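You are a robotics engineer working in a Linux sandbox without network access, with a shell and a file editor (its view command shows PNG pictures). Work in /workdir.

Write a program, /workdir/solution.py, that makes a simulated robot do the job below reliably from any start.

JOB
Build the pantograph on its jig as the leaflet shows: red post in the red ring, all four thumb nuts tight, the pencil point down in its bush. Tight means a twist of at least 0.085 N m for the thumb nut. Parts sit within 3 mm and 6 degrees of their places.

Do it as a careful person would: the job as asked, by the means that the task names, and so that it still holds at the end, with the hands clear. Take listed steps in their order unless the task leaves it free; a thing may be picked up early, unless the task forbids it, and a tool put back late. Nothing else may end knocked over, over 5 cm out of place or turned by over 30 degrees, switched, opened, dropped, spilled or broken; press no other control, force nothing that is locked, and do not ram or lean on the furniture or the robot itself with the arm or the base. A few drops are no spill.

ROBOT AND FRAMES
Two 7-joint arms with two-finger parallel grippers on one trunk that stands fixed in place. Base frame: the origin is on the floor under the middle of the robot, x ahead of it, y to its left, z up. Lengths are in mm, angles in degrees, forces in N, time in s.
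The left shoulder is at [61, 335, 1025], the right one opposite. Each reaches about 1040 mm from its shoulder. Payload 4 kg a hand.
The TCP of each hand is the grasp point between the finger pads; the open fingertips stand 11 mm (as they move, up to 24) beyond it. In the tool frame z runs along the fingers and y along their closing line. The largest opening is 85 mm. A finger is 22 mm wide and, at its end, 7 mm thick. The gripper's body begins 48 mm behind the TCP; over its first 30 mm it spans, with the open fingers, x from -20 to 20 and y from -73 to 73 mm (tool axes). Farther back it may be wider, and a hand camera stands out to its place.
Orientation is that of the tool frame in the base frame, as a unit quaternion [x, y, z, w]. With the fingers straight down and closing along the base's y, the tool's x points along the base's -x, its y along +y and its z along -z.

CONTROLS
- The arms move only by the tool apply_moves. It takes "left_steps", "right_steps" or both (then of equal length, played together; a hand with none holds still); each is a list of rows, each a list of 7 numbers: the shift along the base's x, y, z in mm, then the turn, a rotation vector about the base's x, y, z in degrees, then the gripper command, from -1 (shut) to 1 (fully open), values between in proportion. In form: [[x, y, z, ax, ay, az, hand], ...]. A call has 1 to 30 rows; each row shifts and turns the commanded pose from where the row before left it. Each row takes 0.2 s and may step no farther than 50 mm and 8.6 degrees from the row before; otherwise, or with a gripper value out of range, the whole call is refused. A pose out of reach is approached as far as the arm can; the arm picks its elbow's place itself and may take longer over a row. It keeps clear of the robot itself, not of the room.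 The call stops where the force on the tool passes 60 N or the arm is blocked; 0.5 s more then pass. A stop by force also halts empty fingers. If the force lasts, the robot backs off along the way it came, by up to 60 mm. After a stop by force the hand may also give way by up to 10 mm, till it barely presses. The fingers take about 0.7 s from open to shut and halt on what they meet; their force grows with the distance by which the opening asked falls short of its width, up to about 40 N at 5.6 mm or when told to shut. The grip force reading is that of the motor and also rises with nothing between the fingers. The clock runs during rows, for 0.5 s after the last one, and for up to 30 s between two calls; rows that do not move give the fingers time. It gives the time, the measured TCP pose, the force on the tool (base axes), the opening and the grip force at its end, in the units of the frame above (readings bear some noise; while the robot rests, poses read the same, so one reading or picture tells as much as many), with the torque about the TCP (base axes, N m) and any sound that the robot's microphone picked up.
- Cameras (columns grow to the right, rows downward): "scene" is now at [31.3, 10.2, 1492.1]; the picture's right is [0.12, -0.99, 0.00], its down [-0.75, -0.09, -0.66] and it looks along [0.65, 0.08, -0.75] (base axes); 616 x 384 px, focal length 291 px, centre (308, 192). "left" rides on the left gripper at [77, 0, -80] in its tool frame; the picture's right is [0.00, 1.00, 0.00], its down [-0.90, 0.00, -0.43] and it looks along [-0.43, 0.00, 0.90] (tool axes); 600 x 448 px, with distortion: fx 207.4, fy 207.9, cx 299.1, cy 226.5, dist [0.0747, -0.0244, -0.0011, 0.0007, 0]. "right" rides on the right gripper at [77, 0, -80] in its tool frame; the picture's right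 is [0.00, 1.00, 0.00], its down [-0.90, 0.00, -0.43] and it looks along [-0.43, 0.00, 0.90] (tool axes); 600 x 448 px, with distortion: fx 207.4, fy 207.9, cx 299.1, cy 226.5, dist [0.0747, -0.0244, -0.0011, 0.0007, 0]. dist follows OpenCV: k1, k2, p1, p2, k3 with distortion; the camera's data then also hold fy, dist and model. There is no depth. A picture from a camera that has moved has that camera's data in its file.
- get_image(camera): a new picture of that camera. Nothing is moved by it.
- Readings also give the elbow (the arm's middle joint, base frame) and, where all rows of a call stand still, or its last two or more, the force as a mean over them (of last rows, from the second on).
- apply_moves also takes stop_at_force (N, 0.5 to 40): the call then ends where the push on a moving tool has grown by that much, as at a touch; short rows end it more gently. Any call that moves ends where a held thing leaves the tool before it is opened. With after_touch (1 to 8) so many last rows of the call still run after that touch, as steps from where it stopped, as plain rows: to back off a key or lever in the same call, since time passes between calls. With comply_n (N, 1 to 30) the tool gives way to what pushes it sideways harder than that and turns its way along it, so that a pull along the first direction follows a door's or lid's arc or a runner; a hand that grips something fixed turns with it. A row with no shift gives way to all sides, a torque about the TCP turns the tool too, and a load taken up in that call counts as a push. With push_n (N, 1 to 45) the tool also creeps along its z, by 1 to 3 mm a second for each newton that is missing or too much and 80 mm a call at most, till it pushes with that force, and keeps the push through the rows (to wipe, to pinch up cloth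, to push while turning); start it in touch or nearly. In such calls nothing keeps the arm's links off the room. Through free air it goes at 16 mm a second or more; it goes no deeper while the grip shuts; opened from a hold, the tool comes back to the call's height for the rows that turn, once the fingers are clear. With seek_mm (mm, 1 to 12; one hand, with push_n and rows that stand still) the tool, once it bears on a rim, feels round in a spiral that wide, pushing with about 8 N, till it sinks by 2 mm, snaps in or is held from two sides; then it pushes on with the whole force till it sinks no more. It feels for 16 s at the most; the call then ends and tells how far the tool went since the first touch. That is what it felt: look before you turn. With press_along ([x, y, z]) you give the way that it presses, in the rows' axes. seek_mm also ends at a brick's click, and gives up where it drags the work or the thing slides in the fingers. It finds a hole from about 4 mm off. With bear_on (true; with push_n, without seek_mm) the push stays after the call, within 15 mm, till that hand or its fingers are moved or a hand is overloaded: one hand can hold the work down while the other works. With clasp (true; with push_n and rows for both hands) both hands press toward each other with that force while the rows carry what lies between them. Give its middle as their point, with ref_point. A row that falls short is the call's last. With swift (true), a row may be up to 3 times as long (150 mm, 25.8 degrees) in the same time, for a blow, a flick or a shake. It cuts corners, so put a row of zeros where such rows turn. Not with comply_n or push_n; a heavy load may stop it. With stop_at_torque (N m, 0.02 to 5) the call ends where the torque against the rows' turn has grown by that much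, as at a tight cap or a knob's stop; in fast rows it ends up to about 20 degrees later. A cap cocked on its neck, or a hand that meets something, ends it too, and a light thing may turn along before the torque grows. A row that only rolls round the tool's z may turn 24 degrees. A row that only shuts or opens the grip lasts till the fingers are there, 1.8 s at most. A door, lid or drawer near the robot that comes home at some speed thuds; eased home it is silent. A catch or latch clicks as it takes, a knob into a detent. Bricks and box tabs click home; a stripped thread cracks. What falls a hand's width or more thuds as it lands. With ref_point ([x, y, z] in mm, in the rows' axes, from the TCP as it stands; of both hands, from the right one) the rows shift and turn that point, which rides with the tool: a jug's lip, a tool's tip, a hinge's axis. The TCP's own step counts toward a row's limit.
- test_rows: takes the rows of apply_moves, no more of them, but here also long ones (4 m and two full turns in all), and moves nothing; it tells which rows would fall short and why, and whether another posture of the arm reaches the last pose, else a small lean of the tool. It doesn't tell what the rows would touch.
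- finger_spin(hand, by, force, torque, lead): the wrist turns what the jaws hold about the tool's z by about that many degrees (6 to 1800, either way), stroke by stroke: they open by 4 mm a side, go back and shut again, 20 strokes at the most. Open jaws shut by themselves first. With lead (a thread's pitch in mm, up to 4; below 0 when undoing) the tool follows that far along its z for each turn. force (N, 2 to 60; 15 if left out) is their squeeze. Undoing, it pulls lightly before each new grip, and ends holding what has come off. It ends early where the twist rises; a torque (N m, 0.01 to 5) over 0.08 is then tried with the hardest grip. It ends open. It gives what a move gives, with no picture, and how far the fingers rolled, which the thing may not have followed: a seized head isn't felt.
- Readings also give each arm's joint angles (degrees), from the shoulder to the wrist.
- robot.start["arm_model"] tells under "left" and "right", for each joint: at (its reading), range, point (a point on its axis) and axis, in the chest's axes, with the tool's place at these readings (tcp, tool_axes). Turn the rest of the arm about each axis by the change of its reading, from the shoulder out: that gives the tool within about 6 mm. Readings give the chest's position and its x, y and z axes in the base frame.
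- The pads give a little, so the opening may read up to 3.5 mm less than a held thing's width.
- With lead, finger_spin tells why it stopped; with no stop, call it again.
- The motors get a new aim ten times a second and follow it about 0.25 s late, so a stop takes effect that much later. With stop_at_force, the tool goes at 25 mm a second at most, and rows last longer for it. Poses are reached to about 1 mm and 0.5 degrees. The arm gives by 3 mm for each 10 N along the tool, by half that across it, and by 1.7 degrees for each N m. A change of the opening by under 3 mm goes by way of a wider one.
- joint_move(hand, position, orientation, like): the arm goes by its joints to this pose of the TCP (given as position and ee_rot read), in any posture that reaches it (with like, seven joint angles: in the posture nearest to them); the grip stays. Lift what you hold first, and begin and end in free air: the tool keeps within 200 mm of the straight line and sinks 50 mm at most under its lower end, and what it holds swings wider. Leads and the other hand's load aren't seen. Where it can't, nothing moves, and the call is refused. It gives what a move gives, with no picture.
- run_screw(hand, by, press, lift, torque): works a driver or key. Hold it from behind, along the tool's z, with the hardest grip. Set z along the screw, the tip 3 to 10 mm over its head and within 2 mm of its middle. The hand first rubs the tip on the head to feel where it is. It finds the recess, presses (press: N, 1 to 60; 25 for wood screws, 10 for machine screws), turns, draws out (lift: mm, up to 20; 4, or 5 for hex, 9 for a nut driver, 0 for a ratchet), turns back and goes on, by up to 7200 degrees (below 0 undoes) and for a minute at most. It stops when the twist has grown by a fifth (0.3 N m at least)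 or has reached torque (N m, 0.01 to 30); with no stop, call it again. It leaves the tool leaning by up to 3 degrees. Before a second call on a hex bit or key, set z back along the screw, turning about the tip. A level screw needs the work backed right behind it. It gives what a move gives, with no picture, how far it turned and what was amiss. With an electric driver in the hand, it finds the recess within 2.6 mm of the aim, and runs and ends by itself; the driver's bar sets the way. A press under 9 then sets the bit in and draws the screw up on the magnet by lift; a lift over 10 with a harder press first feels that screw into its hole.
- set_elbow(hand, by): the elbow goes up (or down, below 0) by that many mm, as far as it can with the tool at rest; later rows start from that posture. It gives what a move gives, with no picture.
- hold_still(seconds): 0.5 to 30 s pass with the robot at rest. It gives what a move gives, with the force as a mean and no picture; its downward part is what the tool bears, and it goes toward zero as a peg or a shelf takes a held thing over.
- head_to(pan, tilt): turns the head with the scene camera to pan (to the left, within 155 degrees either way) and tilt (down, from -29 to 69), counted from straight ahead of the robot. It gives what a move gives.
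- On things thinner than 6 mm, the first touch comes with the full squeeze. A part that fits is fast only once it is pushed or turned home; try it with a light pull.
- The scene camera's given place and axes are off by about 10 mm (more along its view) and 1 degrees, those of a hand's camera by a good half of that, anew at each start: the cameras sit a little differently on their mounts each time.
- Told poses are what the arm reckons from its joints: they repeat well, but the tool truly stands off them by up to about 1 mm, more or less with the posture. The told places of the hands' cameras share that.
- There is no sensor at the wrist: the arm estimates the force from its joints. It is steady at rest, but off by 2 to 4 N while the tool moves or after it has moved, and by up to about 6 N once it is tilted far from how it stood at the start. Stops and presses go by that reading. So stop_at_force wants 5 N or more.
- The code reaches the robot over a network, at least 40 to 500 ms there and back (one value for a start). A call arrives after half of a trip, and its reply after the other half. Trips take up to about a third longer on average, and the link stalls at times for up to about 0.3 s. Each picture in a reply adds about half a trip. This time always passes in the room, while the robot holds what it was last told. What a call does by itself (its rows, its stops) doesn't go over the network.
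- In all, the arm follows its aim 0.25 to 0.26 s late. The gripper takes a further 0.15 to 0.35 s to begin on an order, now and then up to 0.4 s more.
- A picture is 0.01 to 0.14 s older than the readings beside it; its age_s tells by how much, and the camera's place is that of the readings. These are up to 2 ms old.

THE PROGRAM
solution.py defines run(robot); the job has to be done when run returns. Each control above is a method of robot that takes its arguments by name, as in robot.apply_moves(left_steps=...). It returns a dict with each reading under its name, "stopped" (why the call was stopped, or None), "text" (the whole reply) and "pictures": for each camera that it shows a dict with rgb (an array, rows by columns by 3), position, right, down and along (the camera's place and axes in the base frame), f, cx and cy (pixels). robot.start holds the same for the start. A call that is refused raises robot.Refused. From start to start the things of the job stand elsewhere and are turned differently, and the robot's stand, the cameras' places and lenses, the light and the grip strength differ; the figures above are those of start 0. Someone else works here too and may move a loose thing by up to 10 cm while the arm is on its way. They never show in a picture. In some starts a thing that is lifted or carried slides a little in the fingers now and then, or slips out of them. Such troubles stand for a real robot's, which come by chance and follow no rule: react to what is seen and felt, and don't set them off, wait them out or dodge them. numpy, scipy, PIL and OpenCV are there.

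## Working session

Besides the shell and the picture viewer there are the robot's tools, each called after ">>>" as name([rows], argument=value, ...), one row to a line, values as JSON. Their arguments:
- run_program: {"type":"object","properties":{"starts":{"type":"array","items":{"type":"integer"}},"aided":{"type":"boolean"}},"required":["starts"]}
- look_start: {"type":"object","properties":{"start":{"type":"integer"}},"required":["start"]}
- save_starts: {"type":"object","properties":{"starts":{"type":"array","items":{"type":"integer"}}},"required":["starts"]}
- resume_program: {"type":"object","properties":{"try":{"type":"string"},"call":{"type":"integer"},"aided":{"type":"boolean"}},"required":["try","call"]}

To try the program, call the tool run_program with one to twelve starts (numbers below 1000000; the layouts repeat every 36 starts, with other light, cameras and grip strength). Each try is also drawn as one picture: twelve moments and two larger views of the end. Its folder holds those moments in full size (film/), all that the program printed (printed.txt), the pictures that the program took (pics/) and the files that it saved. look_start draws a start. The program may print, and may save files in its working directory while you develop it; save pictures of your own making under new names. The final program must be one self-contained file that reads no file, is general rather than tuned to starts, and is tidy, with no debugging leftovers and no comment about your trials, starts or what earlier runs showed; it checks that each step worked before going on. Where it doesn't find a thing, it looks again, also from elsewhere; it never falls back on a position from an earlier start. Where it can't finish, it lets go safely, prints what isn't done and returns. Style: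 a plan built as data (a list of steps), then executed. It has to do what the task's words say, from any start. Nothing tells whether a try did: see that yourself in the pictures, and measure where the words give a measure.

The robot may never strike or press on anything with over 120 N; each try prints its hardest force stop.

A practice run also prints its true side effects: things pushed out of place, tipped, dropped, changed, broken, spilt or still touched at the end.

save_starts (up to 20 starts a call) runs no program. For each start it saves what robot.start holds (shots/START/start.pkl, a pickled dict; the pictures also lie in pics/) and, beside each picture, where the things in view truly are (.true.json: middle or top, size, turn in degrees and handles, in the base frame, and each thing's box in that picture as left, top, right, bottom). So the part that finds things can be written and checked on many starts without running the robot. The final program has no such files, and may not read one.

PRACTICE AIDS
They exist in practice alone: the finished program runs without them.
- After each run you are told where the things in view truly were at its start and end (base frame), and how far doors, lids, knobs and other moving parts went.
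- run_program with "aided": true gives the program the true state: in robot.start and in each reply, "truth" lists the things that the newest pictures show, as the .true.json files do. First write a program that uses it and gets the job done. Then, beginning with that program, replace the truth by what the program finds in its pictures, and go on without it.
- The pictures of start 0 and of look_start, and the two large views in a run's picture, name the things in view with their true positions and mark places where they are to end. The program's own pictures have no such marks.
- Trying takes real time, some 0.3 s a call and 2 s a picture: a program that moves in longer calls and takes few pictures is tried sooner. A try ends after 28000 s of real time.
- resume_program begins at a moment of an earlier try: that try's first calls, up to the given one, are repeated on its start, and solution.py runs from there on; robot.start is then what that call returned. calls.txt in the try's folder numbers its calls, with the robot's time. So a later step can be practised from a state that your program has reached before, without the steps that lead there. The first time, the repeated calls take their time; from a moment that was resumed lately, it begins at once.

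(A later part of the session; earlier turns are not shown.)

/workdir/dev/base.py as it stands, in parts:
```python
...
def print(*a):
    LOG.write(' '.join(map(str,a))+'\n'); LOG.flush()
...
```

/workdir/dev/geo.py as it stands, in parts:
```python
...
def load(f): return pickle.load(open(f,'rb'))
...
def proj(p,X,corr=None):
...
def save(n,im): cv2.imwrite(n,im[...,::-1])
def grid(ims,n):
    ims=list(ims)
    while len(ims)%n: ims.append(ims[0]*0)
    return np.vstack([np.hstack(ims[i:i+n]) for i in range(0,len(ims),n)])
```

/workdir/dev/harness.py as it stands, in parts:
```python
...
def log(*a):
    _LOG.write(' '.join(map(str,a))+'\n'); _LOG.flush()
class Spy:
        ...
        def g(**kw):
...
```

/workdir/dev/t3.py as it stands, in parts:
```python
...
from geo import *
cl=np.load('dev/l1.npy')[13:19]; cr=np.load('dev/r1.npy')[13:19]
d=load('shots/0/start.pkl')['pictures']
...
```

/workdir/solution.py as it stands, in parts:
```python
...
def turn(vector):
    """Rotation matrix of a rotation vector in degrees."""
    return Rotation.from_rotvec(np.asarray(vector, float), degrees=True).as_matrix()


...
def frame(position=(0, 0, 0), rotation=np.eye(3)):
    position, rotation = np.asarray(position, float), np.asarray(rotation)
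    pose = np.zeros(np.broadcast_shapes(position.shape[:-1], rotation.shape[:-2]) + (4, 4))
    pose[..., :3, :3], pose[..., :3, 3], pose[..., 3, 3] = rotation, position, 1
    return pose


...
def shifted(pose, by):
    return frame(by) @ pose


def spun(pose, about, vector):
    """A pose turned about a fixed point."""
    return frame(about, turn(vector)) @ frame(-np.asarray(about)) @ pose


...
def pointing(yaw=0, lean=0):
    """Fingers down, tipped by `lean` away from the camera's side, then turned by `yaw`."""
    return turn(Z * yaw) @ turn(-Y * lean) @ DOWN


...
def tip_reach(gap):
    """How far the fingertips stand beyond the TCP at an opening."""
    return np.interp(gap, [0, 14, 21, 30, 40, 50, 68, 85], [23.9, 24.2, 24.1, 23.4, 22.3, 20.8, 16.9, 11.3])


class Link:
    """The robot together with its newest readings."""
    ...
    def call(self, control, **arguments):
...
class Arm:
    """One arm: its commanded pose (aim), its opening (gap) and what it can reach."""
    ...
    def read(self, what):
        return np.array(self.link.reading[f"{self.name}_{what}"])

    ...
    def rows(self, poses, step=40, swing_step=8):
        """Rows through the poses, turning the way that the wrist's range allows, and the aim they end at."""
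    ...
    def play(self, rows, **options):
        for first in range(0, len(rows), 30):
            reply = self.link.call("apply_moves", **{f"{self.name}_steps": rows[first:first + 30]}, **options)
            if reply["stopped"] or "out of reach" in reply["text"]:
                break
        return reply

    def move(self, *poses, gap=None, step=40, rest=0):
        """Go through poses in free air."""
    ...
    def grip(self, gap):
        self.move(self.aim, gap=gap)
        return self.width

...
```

```bash
cd /workdir && cat dev/geo.py dev/ba0.py dev/exp1.py dev/lg.sh; ls runs/011_start0 | head -80
```

```text
import numpy as np, cv2, pickle
from scipy.spatial.transform import Rotation as Rot
def load(f): return pickle.load(open(f,'rb'))
def camR(p):
    M=np.array([p['right'],p['down'],p['along']]).T
    u,_,v=np.linalg.svd(M); return u@v
def proj(p,X,corr=None):
    R=camR(p); c=np.array(p['position'],float)
    if corr is not None:
        c=c+R@corr[:3]; R=R@Rot.from_rotvec(corr[3:6]).as_matrix()
    Y=(np.asarray(X,float)-c)@R
    x=Y[...,0]/Y[...,2]; y=Y[...,1]/Y[...,2]
    k1,k2,p1,p2,k3=p.get('dist',np.zeros(5))
    r2=x*x+y*y; k=1+k1*r2+k2*r2*r2+k3*r2**3
    xd=x*k+2*p1*x*y+p2*(r2+2*x*x); yd=y*k+p1*(r2+2*y*y)+2*p2*x*y
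    bad=(Y[...,2]<1)|(r2>3.2)
    return np.where(bad[...,None],-1e4,np.stack([p['cx']+p['f']*xd,p['cy']+p.get('fy',p['f'])*yd],-1))
def ortho(p,c,half,z,res,corr=None):
    xs=c[0]+np.arange(half[0],-half[0],-res); ys=c[1]+np.arange(half[1],-half[1],-res)
    X=np.stack([*np.meshgrid(xs,ys,indexing='ij'),np.full((len(xs),len(ys)),z)],-1)
    uv=proj(p,X,corr).astype('float32')
    return cv2.remap(p['rgb'],uv[...,0],uv[...,1],cv2.INTER_CUBIC)
def save(n,im): cv2.imwrite(n,im[...,::-1])
def grid(ims,n):
    ims=list(ims)
    while len(ims)%n: ims.append(ims[0]*0)
    return np.vstack([np.hstack(ims[i:i+n]) for i in range(0,len(ims),n)])
import sys;sys.path.insert(0,'dev')
from geo import *
from scipy.optimize import least_squares
from scipy.ndimage import map_coordinates, gaussian_filter
np.set_printoptions(precision=3,suppress=True,linewidth=160)
def jig(g):
    # g: x,y,z,yaw, a(dx), b(dy), pocket half, rin, rout, front, back, left, right
    a,b,h,ri,ro,fr,bk,lf,rt=g[4:13]
    P=[];N=[];C=[]
    for cx,cy in((0,0),(a,b),(a,-b),(2*a,0)):
        for n in((1,0),(0,1),(-1,0),(0,-1)):
            n=np.array(n);t=np.array([-n[1],n[0]])
            for s in(-4,0,4): P.append(np.array([cx,cy])+n*h+t*s);N.append(n);C.append(0)
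    for t in np.arange(0,6.28,.3):
        n=np.array([np.cos(t),np.sin(t)])
        P.append(n*ri);N.append(n);C.append(1);P.append(n*ro);N.append(-n);C.append(1)
    for s in np.linspace(-110,110,12):
        P.append([-fr,s]);N.append([1,0]);C.append(2);P.append([bk,s]);N.append([-1,0]);C.append(2)
    for s in np.linspace(-10,175,10):
        P.append([s,lf]);N.append([0,-1]);C.append(2);P.append([s,-rt]);N.append([0,1]);C.append(2)
    P=np.array(P,float);N=np.array(N,float)
    R=Rot.from_euler('z',g[3]).as_matrix()
    P=np.c_[P,np.zeros(len(P))]@R.T+g[:3];N=np.c_[N,np.zeros(len(P))]@R.T
    return P,N,np.array(C)
def chans(p):
    im=p['rgb'].astype(float)
    L=im.mean(2); red=im[...,0]-im[...,1]
    return [L,red,im[...,0]]
def measure(p,ch,P,N,C,corr,reach):
    uv=proj(p,P,corr); T=np.cross(N,[0,0,1]); t=proj(p,P+T*.5,corr)-uv; t/=np.linalg.norm(t,axis=1)[:,None]+1e-9
    n=np.c_[-t[:,1],t[:,0]]; n*=np.sign(((proj(p,P+N*.5,corr)-uv)*n).sum(1))[:,None]
    s=np.arange(-reach-1,reach+1.01,.25)
    Q=uv[:,None,None]+n[:,None,None]*s[None,:,None,None]+t[:,None,None]*np.array([-1,0,1])[None,None,:,None]
    prof=np.zeros((len(P),len(s)))
    for c in range(3):
        m=C==c; prof[m]=map_coordinates(ch[c],[Q[m][...,1],Q[m][...,0]],order=1).mean(2)
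    d=prof[:,4:]-prof[:,:-4]; s2=s[2:-2]
    k=np.argmax(d[:,1:-1]*(1-.3*(s2[1:-1]/reach)**2),1)+1; i=np.arange(len(P))
    w=np.maximum(d-0.5*d[i,k][:,None],0)*(abs(s2[None]-s2[k][:,None])<1.3)
    off=(w*s2).sum(1)/(w.sum(1)+1e-9)
    ok=(d[i,k]>12)&(uv[:,0]>8)&(uv[:,0]<592)&(uv[:,1]>8)&(uv[:,1]<440)
    fing=(uv[:,1]>260)&(abs(uv[:,0]-300)>70-(uv[:,1]-330).clip(0)*1.0)
    return uv+n*off[:,None],n,ok&~fing
def fit(run,h,ks,g,corr,extra=False):
    ps=[load(f'{run}/{h}{k:02d}.pkl') for k in ks]; chs=[chans(p) for p in ps]
    x=np.r_[g,corr,0,0,0,0]
    def PP(p,x):
        q=dict(p); q['f']=p['f']*(1+x[19]);q['fy']=p['fy']*(1+x[19]);q['cx']=p['cx']+x[20];q['cy']=p['cy']+x[21];q['dist']=p['dist']+np.array([x[22],0,0,0,0]);return q
    for it,reach in enumerate((14,10,7,5,4,3,2,2,2)):
        P,N,C=jig(x[:13]); M=[measure(PP(p,x),c,P,N,C,x[13:19],reach) for p,c in zip(ps,chs)]
        def res(x,split=False):
            P,_,_=jig(x[:13])
            r=[((proj(PP(p,x),P[ok],x[13:19])-uv[ok])*n[ok]).sum(1) for p,(uv,n,ok) in zip(ps,M)]
            if split: return r
            return np.r_[np.concatenate(r),(x[4:13]-g[4:13])*(30 if it<3 else .01),x[19:]*(1e-3 if extra and it>4 else 1e4)]
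        x=least_squares(res,x,loss='cauchy',f_scale=reach/6,x_scale='jac').x
    print(h,x[:3],np.degrees(x[3]),x[4:13],'\n corr',x[13:16],np.degrees(x[16:19]),x[19:],'\n',np.array([np.median(abs(r)) for r in res(x,True)]))
    return x
if __name__=='__main__':
    g=np.array([594,69,755,0,83.9,53,7.8,11.5,14,24,192,130,130.])
    for e in (0,1):
        x=fit('runs/006_start0','left',range(15),g,np.array([-5.,0,0,0,0,0]),e); np.save('dev/l%d.npy'%e,x)
        x=fit('runs/006_start0','right',range(15),x[:13],np.zeros(6),e); np.save('dev/r%d.npy'%e,x)
RING=np.array([600,71.3,753]); A=RING+[169.6,0,0]; LP=RING+[84.8,53,0]; RP=RING+[84.8,-53,0]
def tcp(point,R,x=0,gap=21): return frame(np.array(point,float)-R@[x,0,tip_reach(gap)],R)
def run(robot):
    link=Link(robot); L=Arm(link,'left'); R=Arm(link,'right')
    R.move(frame([600,-150,900],pointing(-90)))
    # gripper portraits
    R.move(frame([600,-20,900],pointing(90,65)@turn(Z*180)))
    for yaw in (90,180):
        for gap in (85,30,14):
            L.move(frame([600,130,900],pointing(yaw)),gap=gap,rest=4); robot.get_image(camera='right'); robot.get_image(camera='left')
    L.move(frame([600,130,830],pointing(180)),gap=30,rest=4); robot.get_image(camera='right')
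    R.move(frame([500,-300,950],pointing(-90)))
    q=pointing(-30,20)@turn(Z*180)
    g=tcp([635,-134,759],q,x=-6)
    L.move(shifted(g,Z*70),gap=34); L.move(shifted(g,Z*15)); L.settle(g); L.grip(0); L.move(shifted(g,Z*70)); show_truth(robot,'left','nut',g[:3,3])
    q=pointing(20,20)@turn(Z*180); g=tcp(A+Z*(29+4),q,x=-6)
    L.move(shifted(g,Z*40)); L.settle(shifted(g,Z*6)); robot.get_image(camera='left'); L.feel(-Z*9,step=1); show_truth(robot,'left','nut',A)
    g=L.aim
    for i in range(3):
        L.grip(19)
        e=shifted(spun(g,A,-Z*80),-Z*.22)
        L.move(*[shifted(spun(g,A,-Z*80*k/10),-Z*.022*k) for k in range(1,11)]); L.grip(28); show_truth(robot,'left','nut',A)
        g=shifted(g,-Z*.22)
        L.move(*[spun(g,A,-Z*80*k/10) for k in range(9,-1,-1)])
cat $(ls -d runs/* | tail -1)/log.txt | grep -v ' pic '
calls.txt
film
film.png
log.txt
p0004_right.png
p0005_left.png
p0007_right.png
p0008_left.png
p0010_right.png
p0011_left.png
p0013_right.png
p0014_left.png
p0016_right.png
p0017_left.png
p0019_right.png
p0020_left.png
p0022_right.png
p0032_left.png
p0038_left.png
p0040_left.png
p0044_left.png
p0049_left.png
p0054_left.png
pics
printed.txt
rec.pkl
solution.py
```

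View /workdir/start0/pics/000_scene.png

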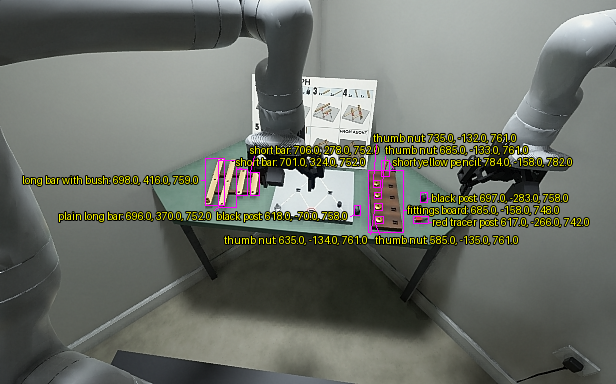

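```bash
cd /workdir && cat > dev/t5.py <<'E'
import sys;sys.path.insert(0,'dev')
from geo import *
r=load('runs/011_start0/rec.pkl')['rec']
ims=[]
for n in (4,7,10,13,16,19,22):
    ims.append(cv2.imread(f'runs/011_start0/p{n:04d}_right.png')[...,::-1])
save('m.png',grid(ims[:2]+ims[3:5]+ims[6:],3))
print(r[3][2]['pictures']['right'])
E
python3 dev/t5.py; cat runs/011_start0/log.txt | cut -c1-260 | head -70
```

```text
{'position': array([ 600.7,  -58.9, 1003.3]), 'right': array([1.0e+00, 1.2e-03, 7.0e-04]), 'down': array([ 0.0014, -0.7706, -0.6374]), 'along': array([-3.000e-04,  6.374e-01, -7.706e-01]), 'f': 207.4, 'cx': 299.1, 'cy': 226.5, 'fy': 207.9, 'dist': array([ 0.0747, -0.0244, -0.0011,  0.0007,  0.    ]), 'model': 'radial', 'age_s': 0.052}
  #1 apply r t505.1 [600.5, -150.0, 899.8] sw 0.1 -0.2 tw -90.1 F [-0.2, 1.2, 0.2] Tz 0.10 w 85.1 0.1 j7 59.7
  #2 apply r t507.6 [600.8, -18.7, 900.3] sw 65.0 0.2 tw -89.7 F [0.3, -1.1, 0.7] Tz 0.16 w 85.1 0.0 j7 98.4
  #3 apply l t510.1 [599.7, 130.5, 900.1] sw -0.1 -0.1 tw 90.0 F [0.5, 0.3, -1.4] Tz -0.22 w 85.1 0.1 j7 59.8
  #4 pic right
  #5 pic left
  #6 apply l t513.1 [599.7, 130.5, 900.1] sw -0.1 -0.1 tw 90.0 F [0.5, 0.1, -1.0] Tz -0.26 w 30.0 0.0 j7 59.8
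  #7 pic right
  #8 pic left
  #9 apply l t516.0 [599.7, 130.6, 900.1] sw 0.0 -0.2 tw 90.0 F [0.5, 0.3, -0.7] Tz -0.24 w 13.9 0.1 j7 59.8
  #10 pic right
  #11 pic left
  #12 apply l t520.6 [600.2, 130.3, 899.8] sw 0.0 0.1 tw 180.0 F [-0.8, 0.0, 0.7] Tz -0.19 w 85.1 0.0 j7 -19.0
  #13 pic right
  #14 pic left
  #15 apply l t523.9 [600.2, 130.3, 900.0] sw 0.0 0.1 tw 180.0 F [-0.8, 0.1, 0.2] Tz -0.18 w 30.0 0.1 j7 -19.0
  #16 pic right
  #17 pic left
  #18 apply l t526.7 [600.2, 130.3, 900.0] sw 0.0 0.1 tw 180.0 F [-0.8, 0.2, 0.4] Tz -0.16 w 13.9 0.0 j7 -19.0
  #19 pic right
  #20 pic left
  #21 apply l t529.3 [600.6, 129.9, 830.2] sw 0.0 0.1 tw 180.0 F [1.5, 0.7, -0.1] Tz -0.16 w 30.0 0.0 j7 -18.9
  #22 pic right
  #23 apply r t532.2 [500.3, -298.7, 950.5] sw 0.2 -0.2 tw -90.3 F [-0.5, 0.4, -0.2] Tz 0.12 w 85.1 0.1 j7 70.6
  #24 apply l t535.1 [632.9, -131.9, 854.1] sw -10.1 -17.1 tw 150.0 F [1.5, -0.2, -1.9] Tz -0.06 w 34.0 0.0 j7 -13.6
  #25 apply l t536.9 [633.0, -132.1, 799.0] sw -10.1 -17.1 tw 150.0 F [0.8, 0.9, -1.1] Tz -0.08 w 34.0 0.2 j7 -14.3
  #26 apply l t539.1 [633.0, -132.2, 783.6] sw -10.1 -17.1 tw 150.0 F [0.8, 0.9, -1.4] Tz -0.22 w 34.0 0.0 j7 -14.5
  #27 apply l t540.6 [633.0, -132.2, 783.6] sw -10.1 -17.1 tw 150.0 F [0.8, 0.7, -1.4] Tz -0.22 w 34.0 0.1 j7 -14.5
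  #28 apply l t542.1 [633.1, -133.4, 783.8] sw -10.0 -17.7 tw 150.0 F [0.3, 0.1, -1.8] Tz -0.14 w 34.0 0.1 j7 -14.9
  #29 apply l t543.7 [632.1, -132.6, 783.2] sw -10.1 -17.2 tw 150.0 F [1.2, -0.6, -1.3] Tz -0.20 w 34.0 0.1 j7 -14.6
  #30 apply l t545.0 [632.2, -132.7, 784.2] sw -10.1 -17.2 tw 150.0 F [1.5, 0.0, -1.4] Tz -0.12 w 20.8 39.4 j7 -14.6
  #31 apply l t546.3 [632.4, -132.8, 854.3] sw -9.9 -17.1 tw 150.0 F [0.7, 0.3, -1.1] Tz -0.19 w 20.8 39.8 j7 -13.7
  #32 pic left
   T thumb nut [635.0, -134.0, 831.0] -89.0 0 [825.0, 837.0]
  #33 apply l t548.9 [765.9, 69.7, 850.9] sw 7.1 -18.9 tw -160.0 F [0.6, -0.2, -0.9] Tz -0.13 w 20.8 40.4 j7 -45.8
  #34 apply l t551.6 [766.6, 70.4, 816.7] sw 7.0 -18.7 tw -160.1 F [0.9, 1.5, -0.9] Tz -0.22 w 20.8 39.8 j7 -46.3
  #35 apply l t553.1 [766.6, 70.4, 816.9] sw 7.0 -18.7 tw -160.1 F [1.4, 1.5, -0.6] Tz -0.22 w 20.8 39.7 j7 -46.3
  #36 apply l t554.6 [767.5, 70.8, 817.1] sw 6.5 -18.7 tw -160.0 F [1.1, 0.8, -0.4] Tz -0.15 w 20.8 39.9 j7 -46.1
  #37 apply l t556.1 [767.2, 70.4, 816.2] sw 7.0 -19.2 tw -160.0 F [0.1, -0.2, -1.3] Tz -0.13 w 20.8 39.9 j7 -46.6
  #38 pic left
  #39 apply l t559.0 [766.6, 69.8, 810.8] sw 7.1 -19.1 tw -160.0 F [-0.8, 1.3, 2.7] Tz -0.28 w 20.8 40.1 j7 -46.8
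  #40 pic left
   T thumb nut [769.0, 71.0, 788.0] -39.0 1 [782.0, 794.0]
  #41 apply l t561.4 [766.5, 69.8, 810.9] sw 7.1 -19.1 tw -160.0 F [0.6, 0.9, -0.9] Tz -0.27 w 20.8 11.7 j7 -46.8
  #42 apply l t566.2 [768.6, 73.3, 810.1] sw -17.7 -10.4 tw 120.1 F [-0.2, -0.4, 0.9] Tz -0.06 w 20.8 12.1 j7 43.2
  #43 apply l t567.5 [768.5, 73.2, 807.1] sw -17.2 -10.3 tw 120.0 F [1.0, 0.7, -1.1] Tz -0.13 w 28.4 0.0 j7 42.9
  #44 pic left
   T thumb nut [769.0, 71.0, 788.0] -115.0 0 [782.0, 794.0]
  #45 apply l t572.8 [767.0, 69.8, 807.4] sw 7.1 -18.9 tw -160.0 F [0.7, 0.0, -1.3] Tz -0.18 w 28.4 0.1 j7 -46.6
  #46 apply l t574.9 [766.9, 70.0, 807.2] sw 7.1 -18.9 tw -160.0 F [0.7, 0.0, -1.4] Tz -0.19 w 20.5 8.7 j7 -46.5
  #47 apply l t579.6 [767.9, 73.5, 807.0] sw -17.3 -10.1 tw 120.3 F [0.4, 0.5, -1.4] Tz -0.09 w 20.5 8.1 j7 42.9
  #48 apply l t581.0 [768.2, 73.7, 807.1] sw -17.3 -10.3 tw 120.3 F [0.5, 0.4, -2.2] Tz -0.03 w 28.1 0.1 j7 42.8
  #49 pic left
   T thumb nut [769.0, 71.0, 787.0] 166.0 0 [781.0, 793.0]
  #50 apply l t586.0 [766.8, 69.8, 806.6] sw 6.9 -18.9 tw -159.6 F [0.6, 0.4, -0.2] Tz -0.21 w 28.1 0.0 j7 -46.8
  #51 apply l t587.3 [766.7, 69.5, 806.7] sw 6.9 -18.9 tw -159.8 F [0.8, 0.8, -0.8] Tz -0.23 w 20.8 10.9 j7 -46.7
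  #52 apply l t592.1 [767.8, 73.5, 806.6] sw -17.3 -10.1 tw 120.5 F [0.4, -0.5, -1.7] Tz -0.16 w 20.8 10.8 j7 42.7
  #53 apply l t593.4 [767.8, 73.5, 806.7] sw -17.4 -10.1 tw 120.0 F [1.6, 0.2, -1.3] Tz -0.13 w 28.4 0.1 j7 43.1
  #54 pic left
   T thumb nut [769.0, 71.0, 787.0] 86.0 0 [781.0, 793.0]
  #55 apply l t598.4 [766.5, 69.9, 806.0] sw 7.0 -18.9 tw -159.6 F [0.8, 1.6, -0.8] Tz -0.29 w 28.4 0.0 j7 -46.7
```

View /workdir/m.png

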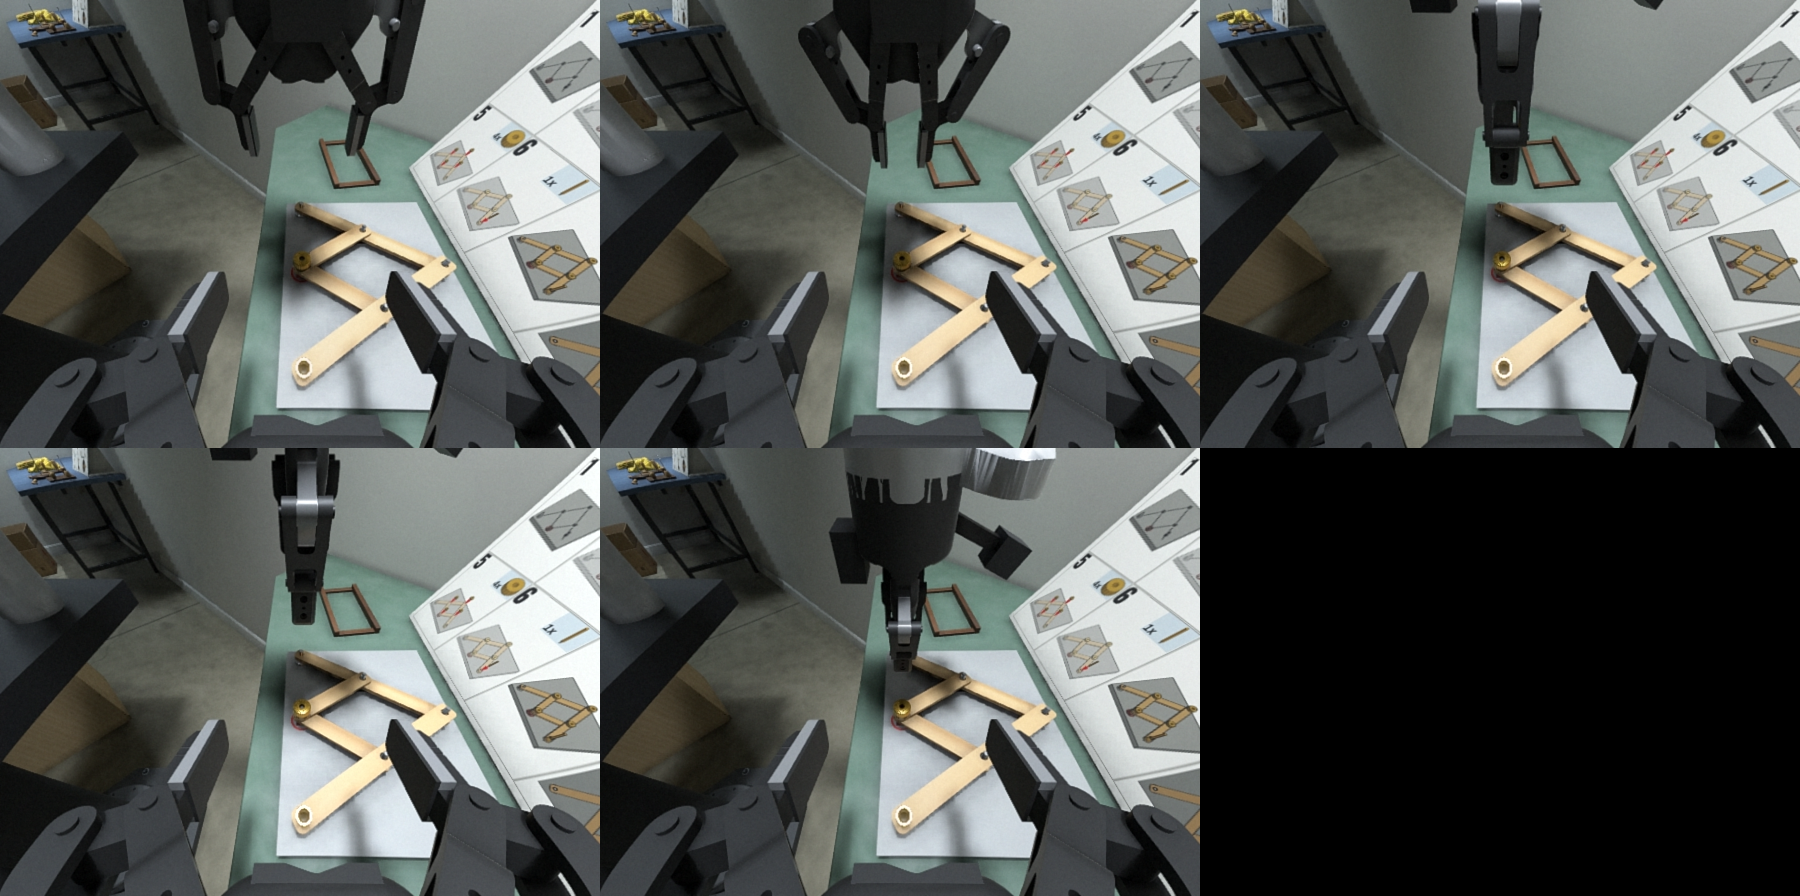

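```bash
cd /workdir && cat > dev/t5.py <<'E'
import sys;sys.path.insert(0,'dev')
from geo import *
r=load('runs/011_start0/rec.pkl')['rec']
corr=np.load('dev/r1.npy')[13:19]
ims=[]
for n,z0 in ((4,900),(7,900),(10,900),(13,900),(16,900),(22,830)):
    p=dict(r[n-1][2]['pictures']['right']); p['rgb']=cv2.imread(f'runs/011_start0/p{n:04d}_right.png')[...,::-1].copy()
    p['cx']-=.5;p['cy']-=.5
    res=.5
    xs=np.arange(-120,130,res); zs=np.arange(210,-40,-res)
    A,B=np.meshgrid(xs,zs)
    X=np.stack([600+A,130+0*A,z0+B],-1)
    uv=proj(p,X,corr).astype('float32')
    im=cv2.remap(p['rgb'],uv[...,0],uv[...,1],cv2.INTER_CUBIC)
    im=(255*(im/255.)**.55).astype('uint8')
    for v in range(-120,130,20):
        c=int((v+120)/res); im[::3,c]=(255,255,0); cv2.putText(im,str(v),(c+1,495),0,.3,(255,0,0))
    for v in range(-20,210,20):
        c=int((210-v)/res); im[c,::3]=(255,255,0); cv2.putText(im,str(v),(1,c),0,.35,(255,0,0))
    ims.append(im)
save('m.png',grid(ims,3))
E
python3 dev/t5.py
```

```text
(no output)
```

View /workdir/m.png

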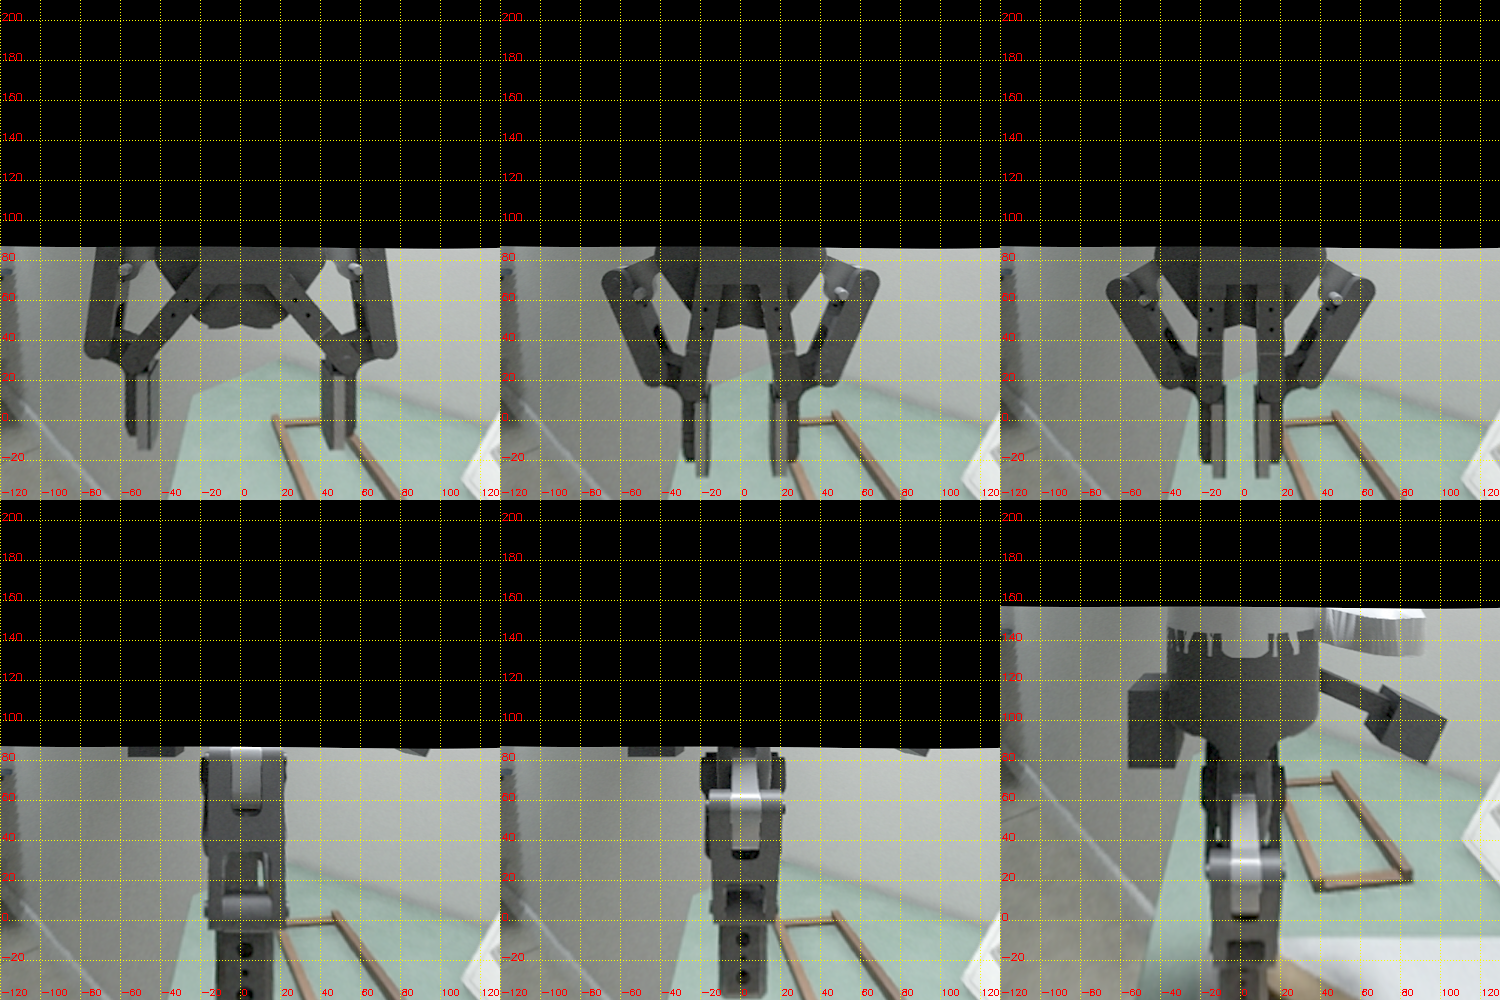

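```bash
cd /workdir && cat > dev/exp2.py <<'E'
RING=np.array([600,71.3,753]); A=RING+[169.6,0,0]; LP=RING+[84.8,53,0]; RP=RING+[84.8,-53,0]
def tcp(point,R,x=0,gap=21): return frame(np.array(point,float)-R@[x,0,tip_reach(gap)],R)
def run(robot):
    link=Link(robot); L=Arm(link,'left'); R=Arm(link,'right'); L.gap=28
    q=pointing(20,20)@turn(Z*180); g=tcp(A+Z*(28.3+4),q,x=-6)
    L.move(g)
    def tz(): return float(L.read('torque')[2])
    for i in range(27):
        L.gap=19
        rows,L.aim=L.rows([L.aim]+[shifted(spun(g,A,-Z*80*k/10),-Z*.022*k) for k in range(1,11)])
        r=L.play(rows)
        late=i>=17
        if late:
            a=tz(); link.call('hold_still',seconds=1.5); b=tz()
        L.grip(28)
        if late:
            c=tz(); link.call('hold_still',seconds=1.5); d=tz()
            log('   torque',i,a,b,c,d)
            for t in robot.get_image(camera='left')['truth']:
                if 'nut' in t['name'] and np.hypot(*(np.array(t['centre'][:2])-A[:2]))<25: log('   T',{k:v for k,v in t.items() if 'box' not in k})
        if g[2,3]>803.5: g=shifted(g,-Z*.22)
        L.move(*[spun(g,A,-Z*80*k/10) for k in range(9,-1,-1)])
E
cat src/*.py dev/exp2.py dev/harness.py > solution.py; tail -3 runs/011_start0/calls.txt
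```

```text
259 593.4 s apply_moves
260 593.6 s get_image
261 598.4 s apply_moves
```

>>> resume_program(try="runs/011_start0", call=261, aided=true)

```text
start 0: the program ran to its end; ended at 960 s after 112 calls; force stops 0; side effects: none; picture: runs/012_start0/film.png
truly, at the start (base frame, mm): black post middle [697.0, -283.0, 758.0], turned -75.0 degrees; black post middle [814.0, -196.0, 758.0], turned -178.0 degrees; black post middle [618.0, -70.0, 758.0], turned -61.0 degrees; red tracer post middle [617.0, -266.0, 742.0], turned -170.0 degrees; plain long bar middle [696.0, 370.0, 752.0], turned -173.0 degrees; short bar middle [701.0, 324.0, 752.0], turned -173.0 degrees; short bar middle [706.0, 278.0, 752.0], turned -173.0 degrees; long bar with bush middle [698.0, 416.0, 759.0], turned -173.0 degrees; short yellow pencil middle [784.0, -158.0, 782.0], turned -89.0 degrees; thumb nut middle [585.0, -135.0, 761.0], turned -89.0 degrees; thumb nut middle [635.0, -134.0, 761.0], turned -89.0 degrees; thumb nut middle [685.0, -133.0, 761.0], turned -89.0 degrees; thumb nut middle [735.0, -132.0, 761.0], turned -89.0 degrees; fittings board middle [685.0, -158.0, 748.0], turned -89.0 degrees
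truly, at the end (base frame, mm): black post middle [685.0, 18.0, 762.0], turned -90.0 degrees; black post middle [769.0, 71.0, 762.0], turned 177.0 degrees; plain long bar middle [684.0, 125.0, 766.0], turned 148.0 degrees; short bar middle [642.0, 98.0, 772.0], turned -148.0 degrees; short bar middle [642.0, 45.0, 766.0], turned 148.0 degrees; long bar with bush middle [685.0, 19.0, 779.0], turned -148.0 degrees; short yellow pencil middle [784.0, -157.0, 782.0], turned -89.0 degrees; thumb nut middle [600.0, 71.0, 782.0], turned -90.0 degrees; thumb nut middle [769.0, 71.0, 782.0], turned -31.0 degrees; thumb nut middle [685.0, -133.0, 761.0], turned -89.0 degrees; thumb nut middle [735.0, -132.0, 761.0], turned -89.0 degrees; leaflet middle [919.0, 106.0, 868.0], turned -90.0 degrees; fittings board middle [685.0, -158.0, 748.0], turned -89.0 degrees; bar rest middle [698.0, 347.0, 742.0], turned -83.0 degrees
```

```bash
cd /workdir; sh dev/lg.sh | cut -c1-230 | sed -n '1,4p;50,140p'
```

```text
  #1 apply l t599.4 [768.2, 71.0, 810.8] sw 6.8 -18.9 tw -160.3 F [-0.3, 0.7, -0.9] Tz -0.23 w 28.4 0.1 j7 -45.9
  #2 apply l t604.9 [768.8, 74.0, 810.8] sw -17.4 -10.1 tw 120.0 F [-0.4, 0.2, 0.1] Tz -0.10 w 20.5 9.5 j7 43.5
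  #3 apply l t606.3 [768.9, 74.5, 810.8] sw -17.4 -10.1 tw 120.0 F [-0.1, 1.6, -0.9] Tz -0.01 w 28.1 0.0 j7 43.5
  #4 apply l t611.0 [767.8, 69.8, 810.4] sw 6.7 -18.6 tw -160.0 F [0.7, -0.6, 0.3] Tz -0.11 w 28.1 0.1 j7 -46.0
  #50 apply l t790.0 [768.4, 74.4, 807.6] sw -17.6 -9.7 tw 119.8 F [-0.1, 0.1, -0.2] Tz -0.15 w 20.8 11.5 j7 44.5
  #51 apply l t791.3 [768.7, 74.5, 807.6] sw -17.7 -9.9 tw 119.9 F [0.0, 0.6, -0.8] Tz -0.15 w 28.4 0.2 j7 44.4
  #52 apply l t796.0 [767.9, 70.4, 806.8] sw 6.6 -18.9 tw -160.2 F [0.5, 0.7, 0.1] Tz -0.19 w 28.4 0.2 j7 -45.3
  #53 apply l t801.6 [768.6, 74.1, 807.1] sw -17.7 -9.7 tw 120.0 F [0.6, 1.0, -0.5] Tz -0.03 w 20.5 8.0 j7 44.2
  #54 hold_ l t803.8 [768.6, 74.0, 807.1] sw -17.7 -9.9 tw 120.0 F [1.0, 1.2, -0.9] Tz -0.05 w 20.5 8.0 j7 44.1
  #55 apply l t805.3 [769.1, 74.5, 807.0] sw -17.7 -9.9 tw 120.0 F [0.0, 2.0, -1.1] Tz -0.06 w 28.1 0.0 j7 44.2
  #56 hold_ l t807.5 [769.0, 74.5, 806.9] sw -17.7 -9.9 tw 120.0 F [0.4, 1.5, -0.9] Tz -0.03 w 28.1 0.0 j7 44.2
   torque 17 0.0 0.03 0.06 0.01
   T {'name': 'thumb nut', 'centre': [769.0, 71.0, 783.0], 'size': [21.0, 21.0, 12.0], 'yaw': 135.0, 'tilt': 0, 'foot_top_z': [777.0, 789.0]}
  #58 apply l t812.9 [768.0, 70.5, 806.6] sw 6.8 -18.6 tw -160.0 F [0.8, 0.1, -1.6] Tz -0.27 w 28.1 0.0 j7 -45.5
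  #59 apply l t818.4 [768.6, 74.5, 806.8] sw -17.7 -9.6 tw 120.0 F [-0.4, 0.7, -0.4] Tz -0.10 w 20.8 11.7 j7 44.2
  #60 hold_ l t820.6 [768.8, 74.3, 806.8] sw -17.6 -9.8 tw 120.1 F [-0.4, 0.9, -0.8] Tz -0.13 w 20.8 11.5 j7 44.1
  #61 apply l t821.9 [768.9, 74.4, 807.0] sw -17.5 -10.3 tw 120.1 F [1.1, 1.0, -1.0] Tz -0.04 w 28.4 0.0 j7 44.1
  #62 hold_ l t824.1 [768.7, 74.2, 806.8] sw -17.5 -10.3 tw 120.1 F [1.2, 0.8, -0.9] Tz -0.10 w 28.4 0.0 j7 44.1
   torque 18 0.07 0.1 0.06 0.12
   T {'name': 'thumb nut', 'centre': [769.0, 71.0, 783.0], 'size': [21.0, 21.0, 12.0], 'yaw': 55.0, 'tilt': 0, 'foot_top_z': [777.0, 789.0]}
  #64 apply l t829.2 [768.0, 70.3, 807.4] sw 6.6 -18.9 tw -160.0 F [1.6, -0.4, 1.1] Tz -0.10 w 28.4 0.2 j7 -45.6
  #65 apply l t834.6 [768.9, 74.0, 807.1] sw -17.5 -10.1 tw 120.0 F [0.2, 0.2, 0.0] Tz -0.10 w 20.5 9.0 j7 44.2
  #66 hold_ l t836.8 [768.8, 74.0, 807.0] sw -17.5 -10.1 tw 120.1 F [1.1, -0.1, 1.0] Tz -0.11 w 20.5 9.5 j7 44.1
  #67 apply l t838.2 [768.7, 74.2, 806.6] sw -17.6 -10.2 tw 120.0 F [1.2, 1.6, -2.0] Tz -0.09 w 28.1 0.0 j7 44.1
  #68 hold_ l t840.4 [768.6, 74.2, 806.6] sw -17.5 -10.1 tw 120.1 F [0.7, 1.3, -2.0] Tz -0.13 w 28.1 0.1 j7 44.1
   torque 19 0.14 0.14 0.09 0.15
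   T {'name': 'thumb nut', 'centre': [769.0, 71.0, 783.0], 'size': [21.0, 21.0, 12.0], 'yaw': -16.0, 'tilt': 0, 'foot_top_z': [777.0, 789.0]}
  #70 apply l t845.4 [767.6, 70.8, 805.8] sw 6.6 -18.8 tw -159.9 F [0.8, 1.7, 1.1] Tz -0.28 w 28.1 0.0 j7 -45.5
  #71 apply l t850.8 [768.7, 74.2, 806.5] sw -17.4 -9.8 tw 119.9 F [0.4, -0.5, 0.1] Tz -0.12 w 20.8 11.1 j7 44.1
  #72 hold_ l t853.0 [768.6, 74.1, 806.5] sw -17.3 -9.8 tw 119.9 F [1.0, 0.2, -0.6] Tz -0.10 w 20.8 10.6 j7 44.0
  #73 apply l t854.3 [769.5, 74.4, 806.1] sw -17.4 -9.8 tw 119.9 F [1.1, 0.9, -0.8] Tz -0.18 w 28.4 0.2 j7 44.1
  #74 hold_ l t856.6 [769.5, 74.3, 806.3] sw -17.3 -9.8 tw 119.9 F [1.0, 1.2, -1.6] Tz -0.16 w 28.4 0.1 j7 44.1
   torque 20 0.13 0.11 0.17 0.15
   T {'name': 'thumb nut', 'centre': [769.0, 71.0, 783.0], 'size': [21.0, 21.0, 12.0], 'yaw': -96.0, 'tilt': 0, 'foot_top_z': [777.0, 789.0]}
  #76 apply l t861.7 [768.2, 70.1, 806.2] sw 6.6 -18.9 tw -160.2 F [1.1, 0.6, -0.2] Tz -0.09 w 28.4 0.0 j7 -45.3
  #77 apply l t866.8 [768.6, 74.3, 806.3] sw -17.5 -10.0 tw 120.0 F [-0.4, -0.5, -1.9] Tz -0.11 w 20.8 9.8 j7 44.1
  #78 hold_ l t869.0 [768.5, 74.2, 806.3] sw -17.3 -10.0 tw 120.0 F [0.3, -0.2, -2.5] Tz -0.11 w 20.8 9.7 j7 43.9
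  #79 apply l t870.1 [768.5, 74.2, 806.3] sw -17.3 -10.0 tw 120.0 F [0.4, 0.1, -2.2] Tz -0.09 w 28.1 0.0 j7 43.9
  #80 hold_ l t872.4 [768.5, 74.2, 806.3] sw -17.3 -10.0 tw 120.0 F [0.0, 0.4, -2.1] Tz -0.11 w 28.1 0.0 j7 43.9
   torque 21 0.17 0.16 0.14 0.16
   T {'name': 'thumb nut', 'centre': [769.0, 71.0, 782.0], 'size': [21.0, 21.0, 12.0], 'yaw': -171.0, 'tilt': 0, 'foot_top_z': [776.0, 788.0]}
  #82 apply l t877.5 [768.0, 70.1, 806.0] sw 6.6 -18.9 tw -160.2 F [0.9, 0.7, -1.4] Tz -0.25 w 28.1 0.0 j7 -45.2
  #83 apply l t883.6 [768.7, 74.0, 806.1] sw -17.5 -9.8 tw 119.9 F [-1.3, 0.3, -0.5] Tz -0.15 w 20.5 8.1 j7 44.3
  #84 hold_ l t885.9 [768.9, 73.9, 806.2] sw -17.5 -9.8 tw 119.9 F [-1.5, 0.2, -1.1] Tz -0.16 w 20.5 7.3 j7 44.3
  #85 apply l t887.2 [768.9, 74.0, 806.2] sw -17.5 -9.8 tw 119.9 F [1.2, 1.3, -1.3] Tz -0.15 w 28.1 0.1 j7 44.3
  #86 hold_ l t889.5 [768.8, 73.9, 806.1] sw -17.5 -9.8 tw 119.9 F [0.9, 1.3, -1.1] Tz -0.14 w 28.1 0.2 j7 44.3
   torque 22 0.16 0.17 0.14 0.15
   T {'name': 'thumb nut', 'centre': [769.0, 71.0, 782.0], 'size': [21.0, 21.0, 12.0], 'yaw': 108.0, 'tilt': 0, 'foot_top_z': [776.0, 788.0]}
  #88 apply l t894.5 [768.1, 70.9, 805.0] sw 6.4 -19.0 tw -160.3 F [1.3, 0.3, -1.7] Tz -0.22 w 28.1 0.1 j7 -45.1
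  #89 apply l t900.1 [768.9, 74.1, 805.7] sw -17.7 -9.7 tw 119.9 F [-0.8, 0.7, 0.3] Tz -0.02 w 20.8 11.2 j7 44.5
  #90 hold_ l t902.3 [769.1, 73.9, 805.7] sw -17.7 -9.7 tw 119.9 F [-1.0, 0.5, -0.2] Tz -0.05 w 20.8 11.3 j7 44.4
  #91 apply l t903.4 [769.1, 74.5, 805.6] sw -17.5 -10.0 tw 119.9 F [0.5, 1.4, 0.3] Tz -0.03 w 28.4 0.0 j7 44.2
  #92 hold_ l t905.6 [768.9, 74.4, 805.6] sw -17.5 -10.0 tw 119.9 F [0.5, 1.3, 0.0] Tz -0.01 w 28.4 0.2 j7 44.2
   torque 23 0.0 0.02 0.06 0.04
   T {'name': 'thumb nut', 'centre': [769.0, 71.0, 782.0], 'size': [21.0, 21.0, 12.0], 'yaw': 29.0, 'tilt': 0, 'foot_top_z': [776.0, 788.0]}
  #94 apply l t910.7 [767.6, 70.1, 806.0] sw 6.7 -18.8 tw -160.0 F [2.1, 0.7, -0.6] Tz -0.11 w 28.4 0.0 j7 -45.6
  #95 apply l t916.3 [768.6, 73.8, 805.9] sw -17.5 -9.8 tw 119.9 F [-1.2, -0.5, -0.1] Tz -0.22 w 20.8 9.9 j7 44.2
  #96 hold_ l t918.5 [768.9, 73.8, 806.0] sw -17.5 -9.8 tw 119.9 F [-0.9, -0.6, -0.9] Tz -0.24 w 20.8 9.7 j7 44.1
  #97 apply l t919.8 [768.9, 74.5, 804.6] sw -17.5 -9.8 tw 119.9 F [0.5, -0.2, -1.3] Tz -0.15 w 28.4 0.0 j7 44.2
  #98 hold_ l t922.1 [768.9, 74.4, 804.9] sw -17.5 -9.8 tw 119.9 F [0.9, -0.2, -1.0] Tz -0.14 w 28.4 0.1 j7 44.2
   torque 24 0.25 0.23 0.21 0.18
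   T {'name': 'thumb nut', 'centre': [769.0, 71.0, 782.0], 'size': [21.0, 21.0, 12.0], 'yaw': -27.0, 'tilt': 0, 'foot_top_z': [776.0, 788.0]}
  #100 apply l t927.3 [767.4, 70.8, 805.0] sw 6.7 -19.0 tw -160.3 F [1.0, -1.3, -0.1] Tz -0.13 w 28.4 0.1 j7 -45.2
  #101 apply l t932.4 [768.6, 74.3, 805.7] sw -17.8 -9.8 tw 119.8 F [-1.1, 0.4, 0.0] Tz -0.20 w 20.8 9.9 j7 44.4
  #102 hold_ l t934.6 [768.6, 74.3, 805.7] sw -17.7 -9.9 tw 119.9 F [-1.1, 0.2, -0.7] Tz -0.20 w 20.8 9.7 j7 44.4
  #103 apply l t935.9 [769.4, 74.2, 804.9] sw -17.7 -9.9 tw 119.9 F [0.6, 2.1, -0.5] Tz -0.20 w 28.4 0.0 j7 44.4
  #104 hold_ l t938.1 [769.5, 74.1, 805.1] sw -17.7 -9.9 tw 119.9 F [0.6, 2.3, -0.9] Tz -0.20 w 28.4 0.0 j7 44.4
   torque 25 0.22 0.22 0.2 0.19
   T {'name': 'thumb nut', 'centre': [769.0, 71.0, 782.0], 'size': [21.0, 21.0, 12.0], 'yaw': -31.0, 'tilt': 0, 'foot_top_z': [776.0, 788.0]}
  #106 apply l t943.2 [767.7, 70.7, 805.1] sw 6.9 -18.7 tw -160.4 F [-0.8, -0.5, -0.3] Tz -0.22 w 28.4 0.0 j7 -45.3
  #107 apply l t948.7 [768.4, 74.2, 805.2] sw -17.6 -9.9 tw 119.9 F [-0.2, -0.5, 0.8] Tz -0.17 w 20.8 11.4 j7 44.3
  #108 hold_ l t951.0 [768.4, 74.6, 805.2] sw -17.7 -9.9 tw 119.9 F [-0.1, 0.0, 0.1] Tz -0.17 w 20.8 10.9 j7 44.3
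  #109 apply l t952.2 [768.7, 74.1, 804.7] sw -17.7 -9.9 tw 119.9 F [1.3, 0.2, 0.0] Tz -0.14 w 28.4 0.0 j7 44.3
  #110 hold_ l t954.5 [768.7, 74.2, 805.0] sw -17.7 -9.9 tw 119.9 F [0.8, 0.3, -0.1] Tz -0.05 w 28.4 0.1 j7 44.3
   torque 26 0.14 0.11 0.15 0.08
   T {'name': 'thumb nut', 'centre': [769.0, 71.0, 782.0], 'size': [21.0, 21.0, 12.0], 'yaw': -31.0, 'tilt': 0, 'foot_top_z': [776.0, 788.0]}
  #112 apply l t959.5 [767.9, 70.3, 804.3] sw 6.6 -18.8 tw -160.1 F [0.3, -0.4, 0.6] Tz -0.22 w 28.4 0.1 j7 -45.2
```

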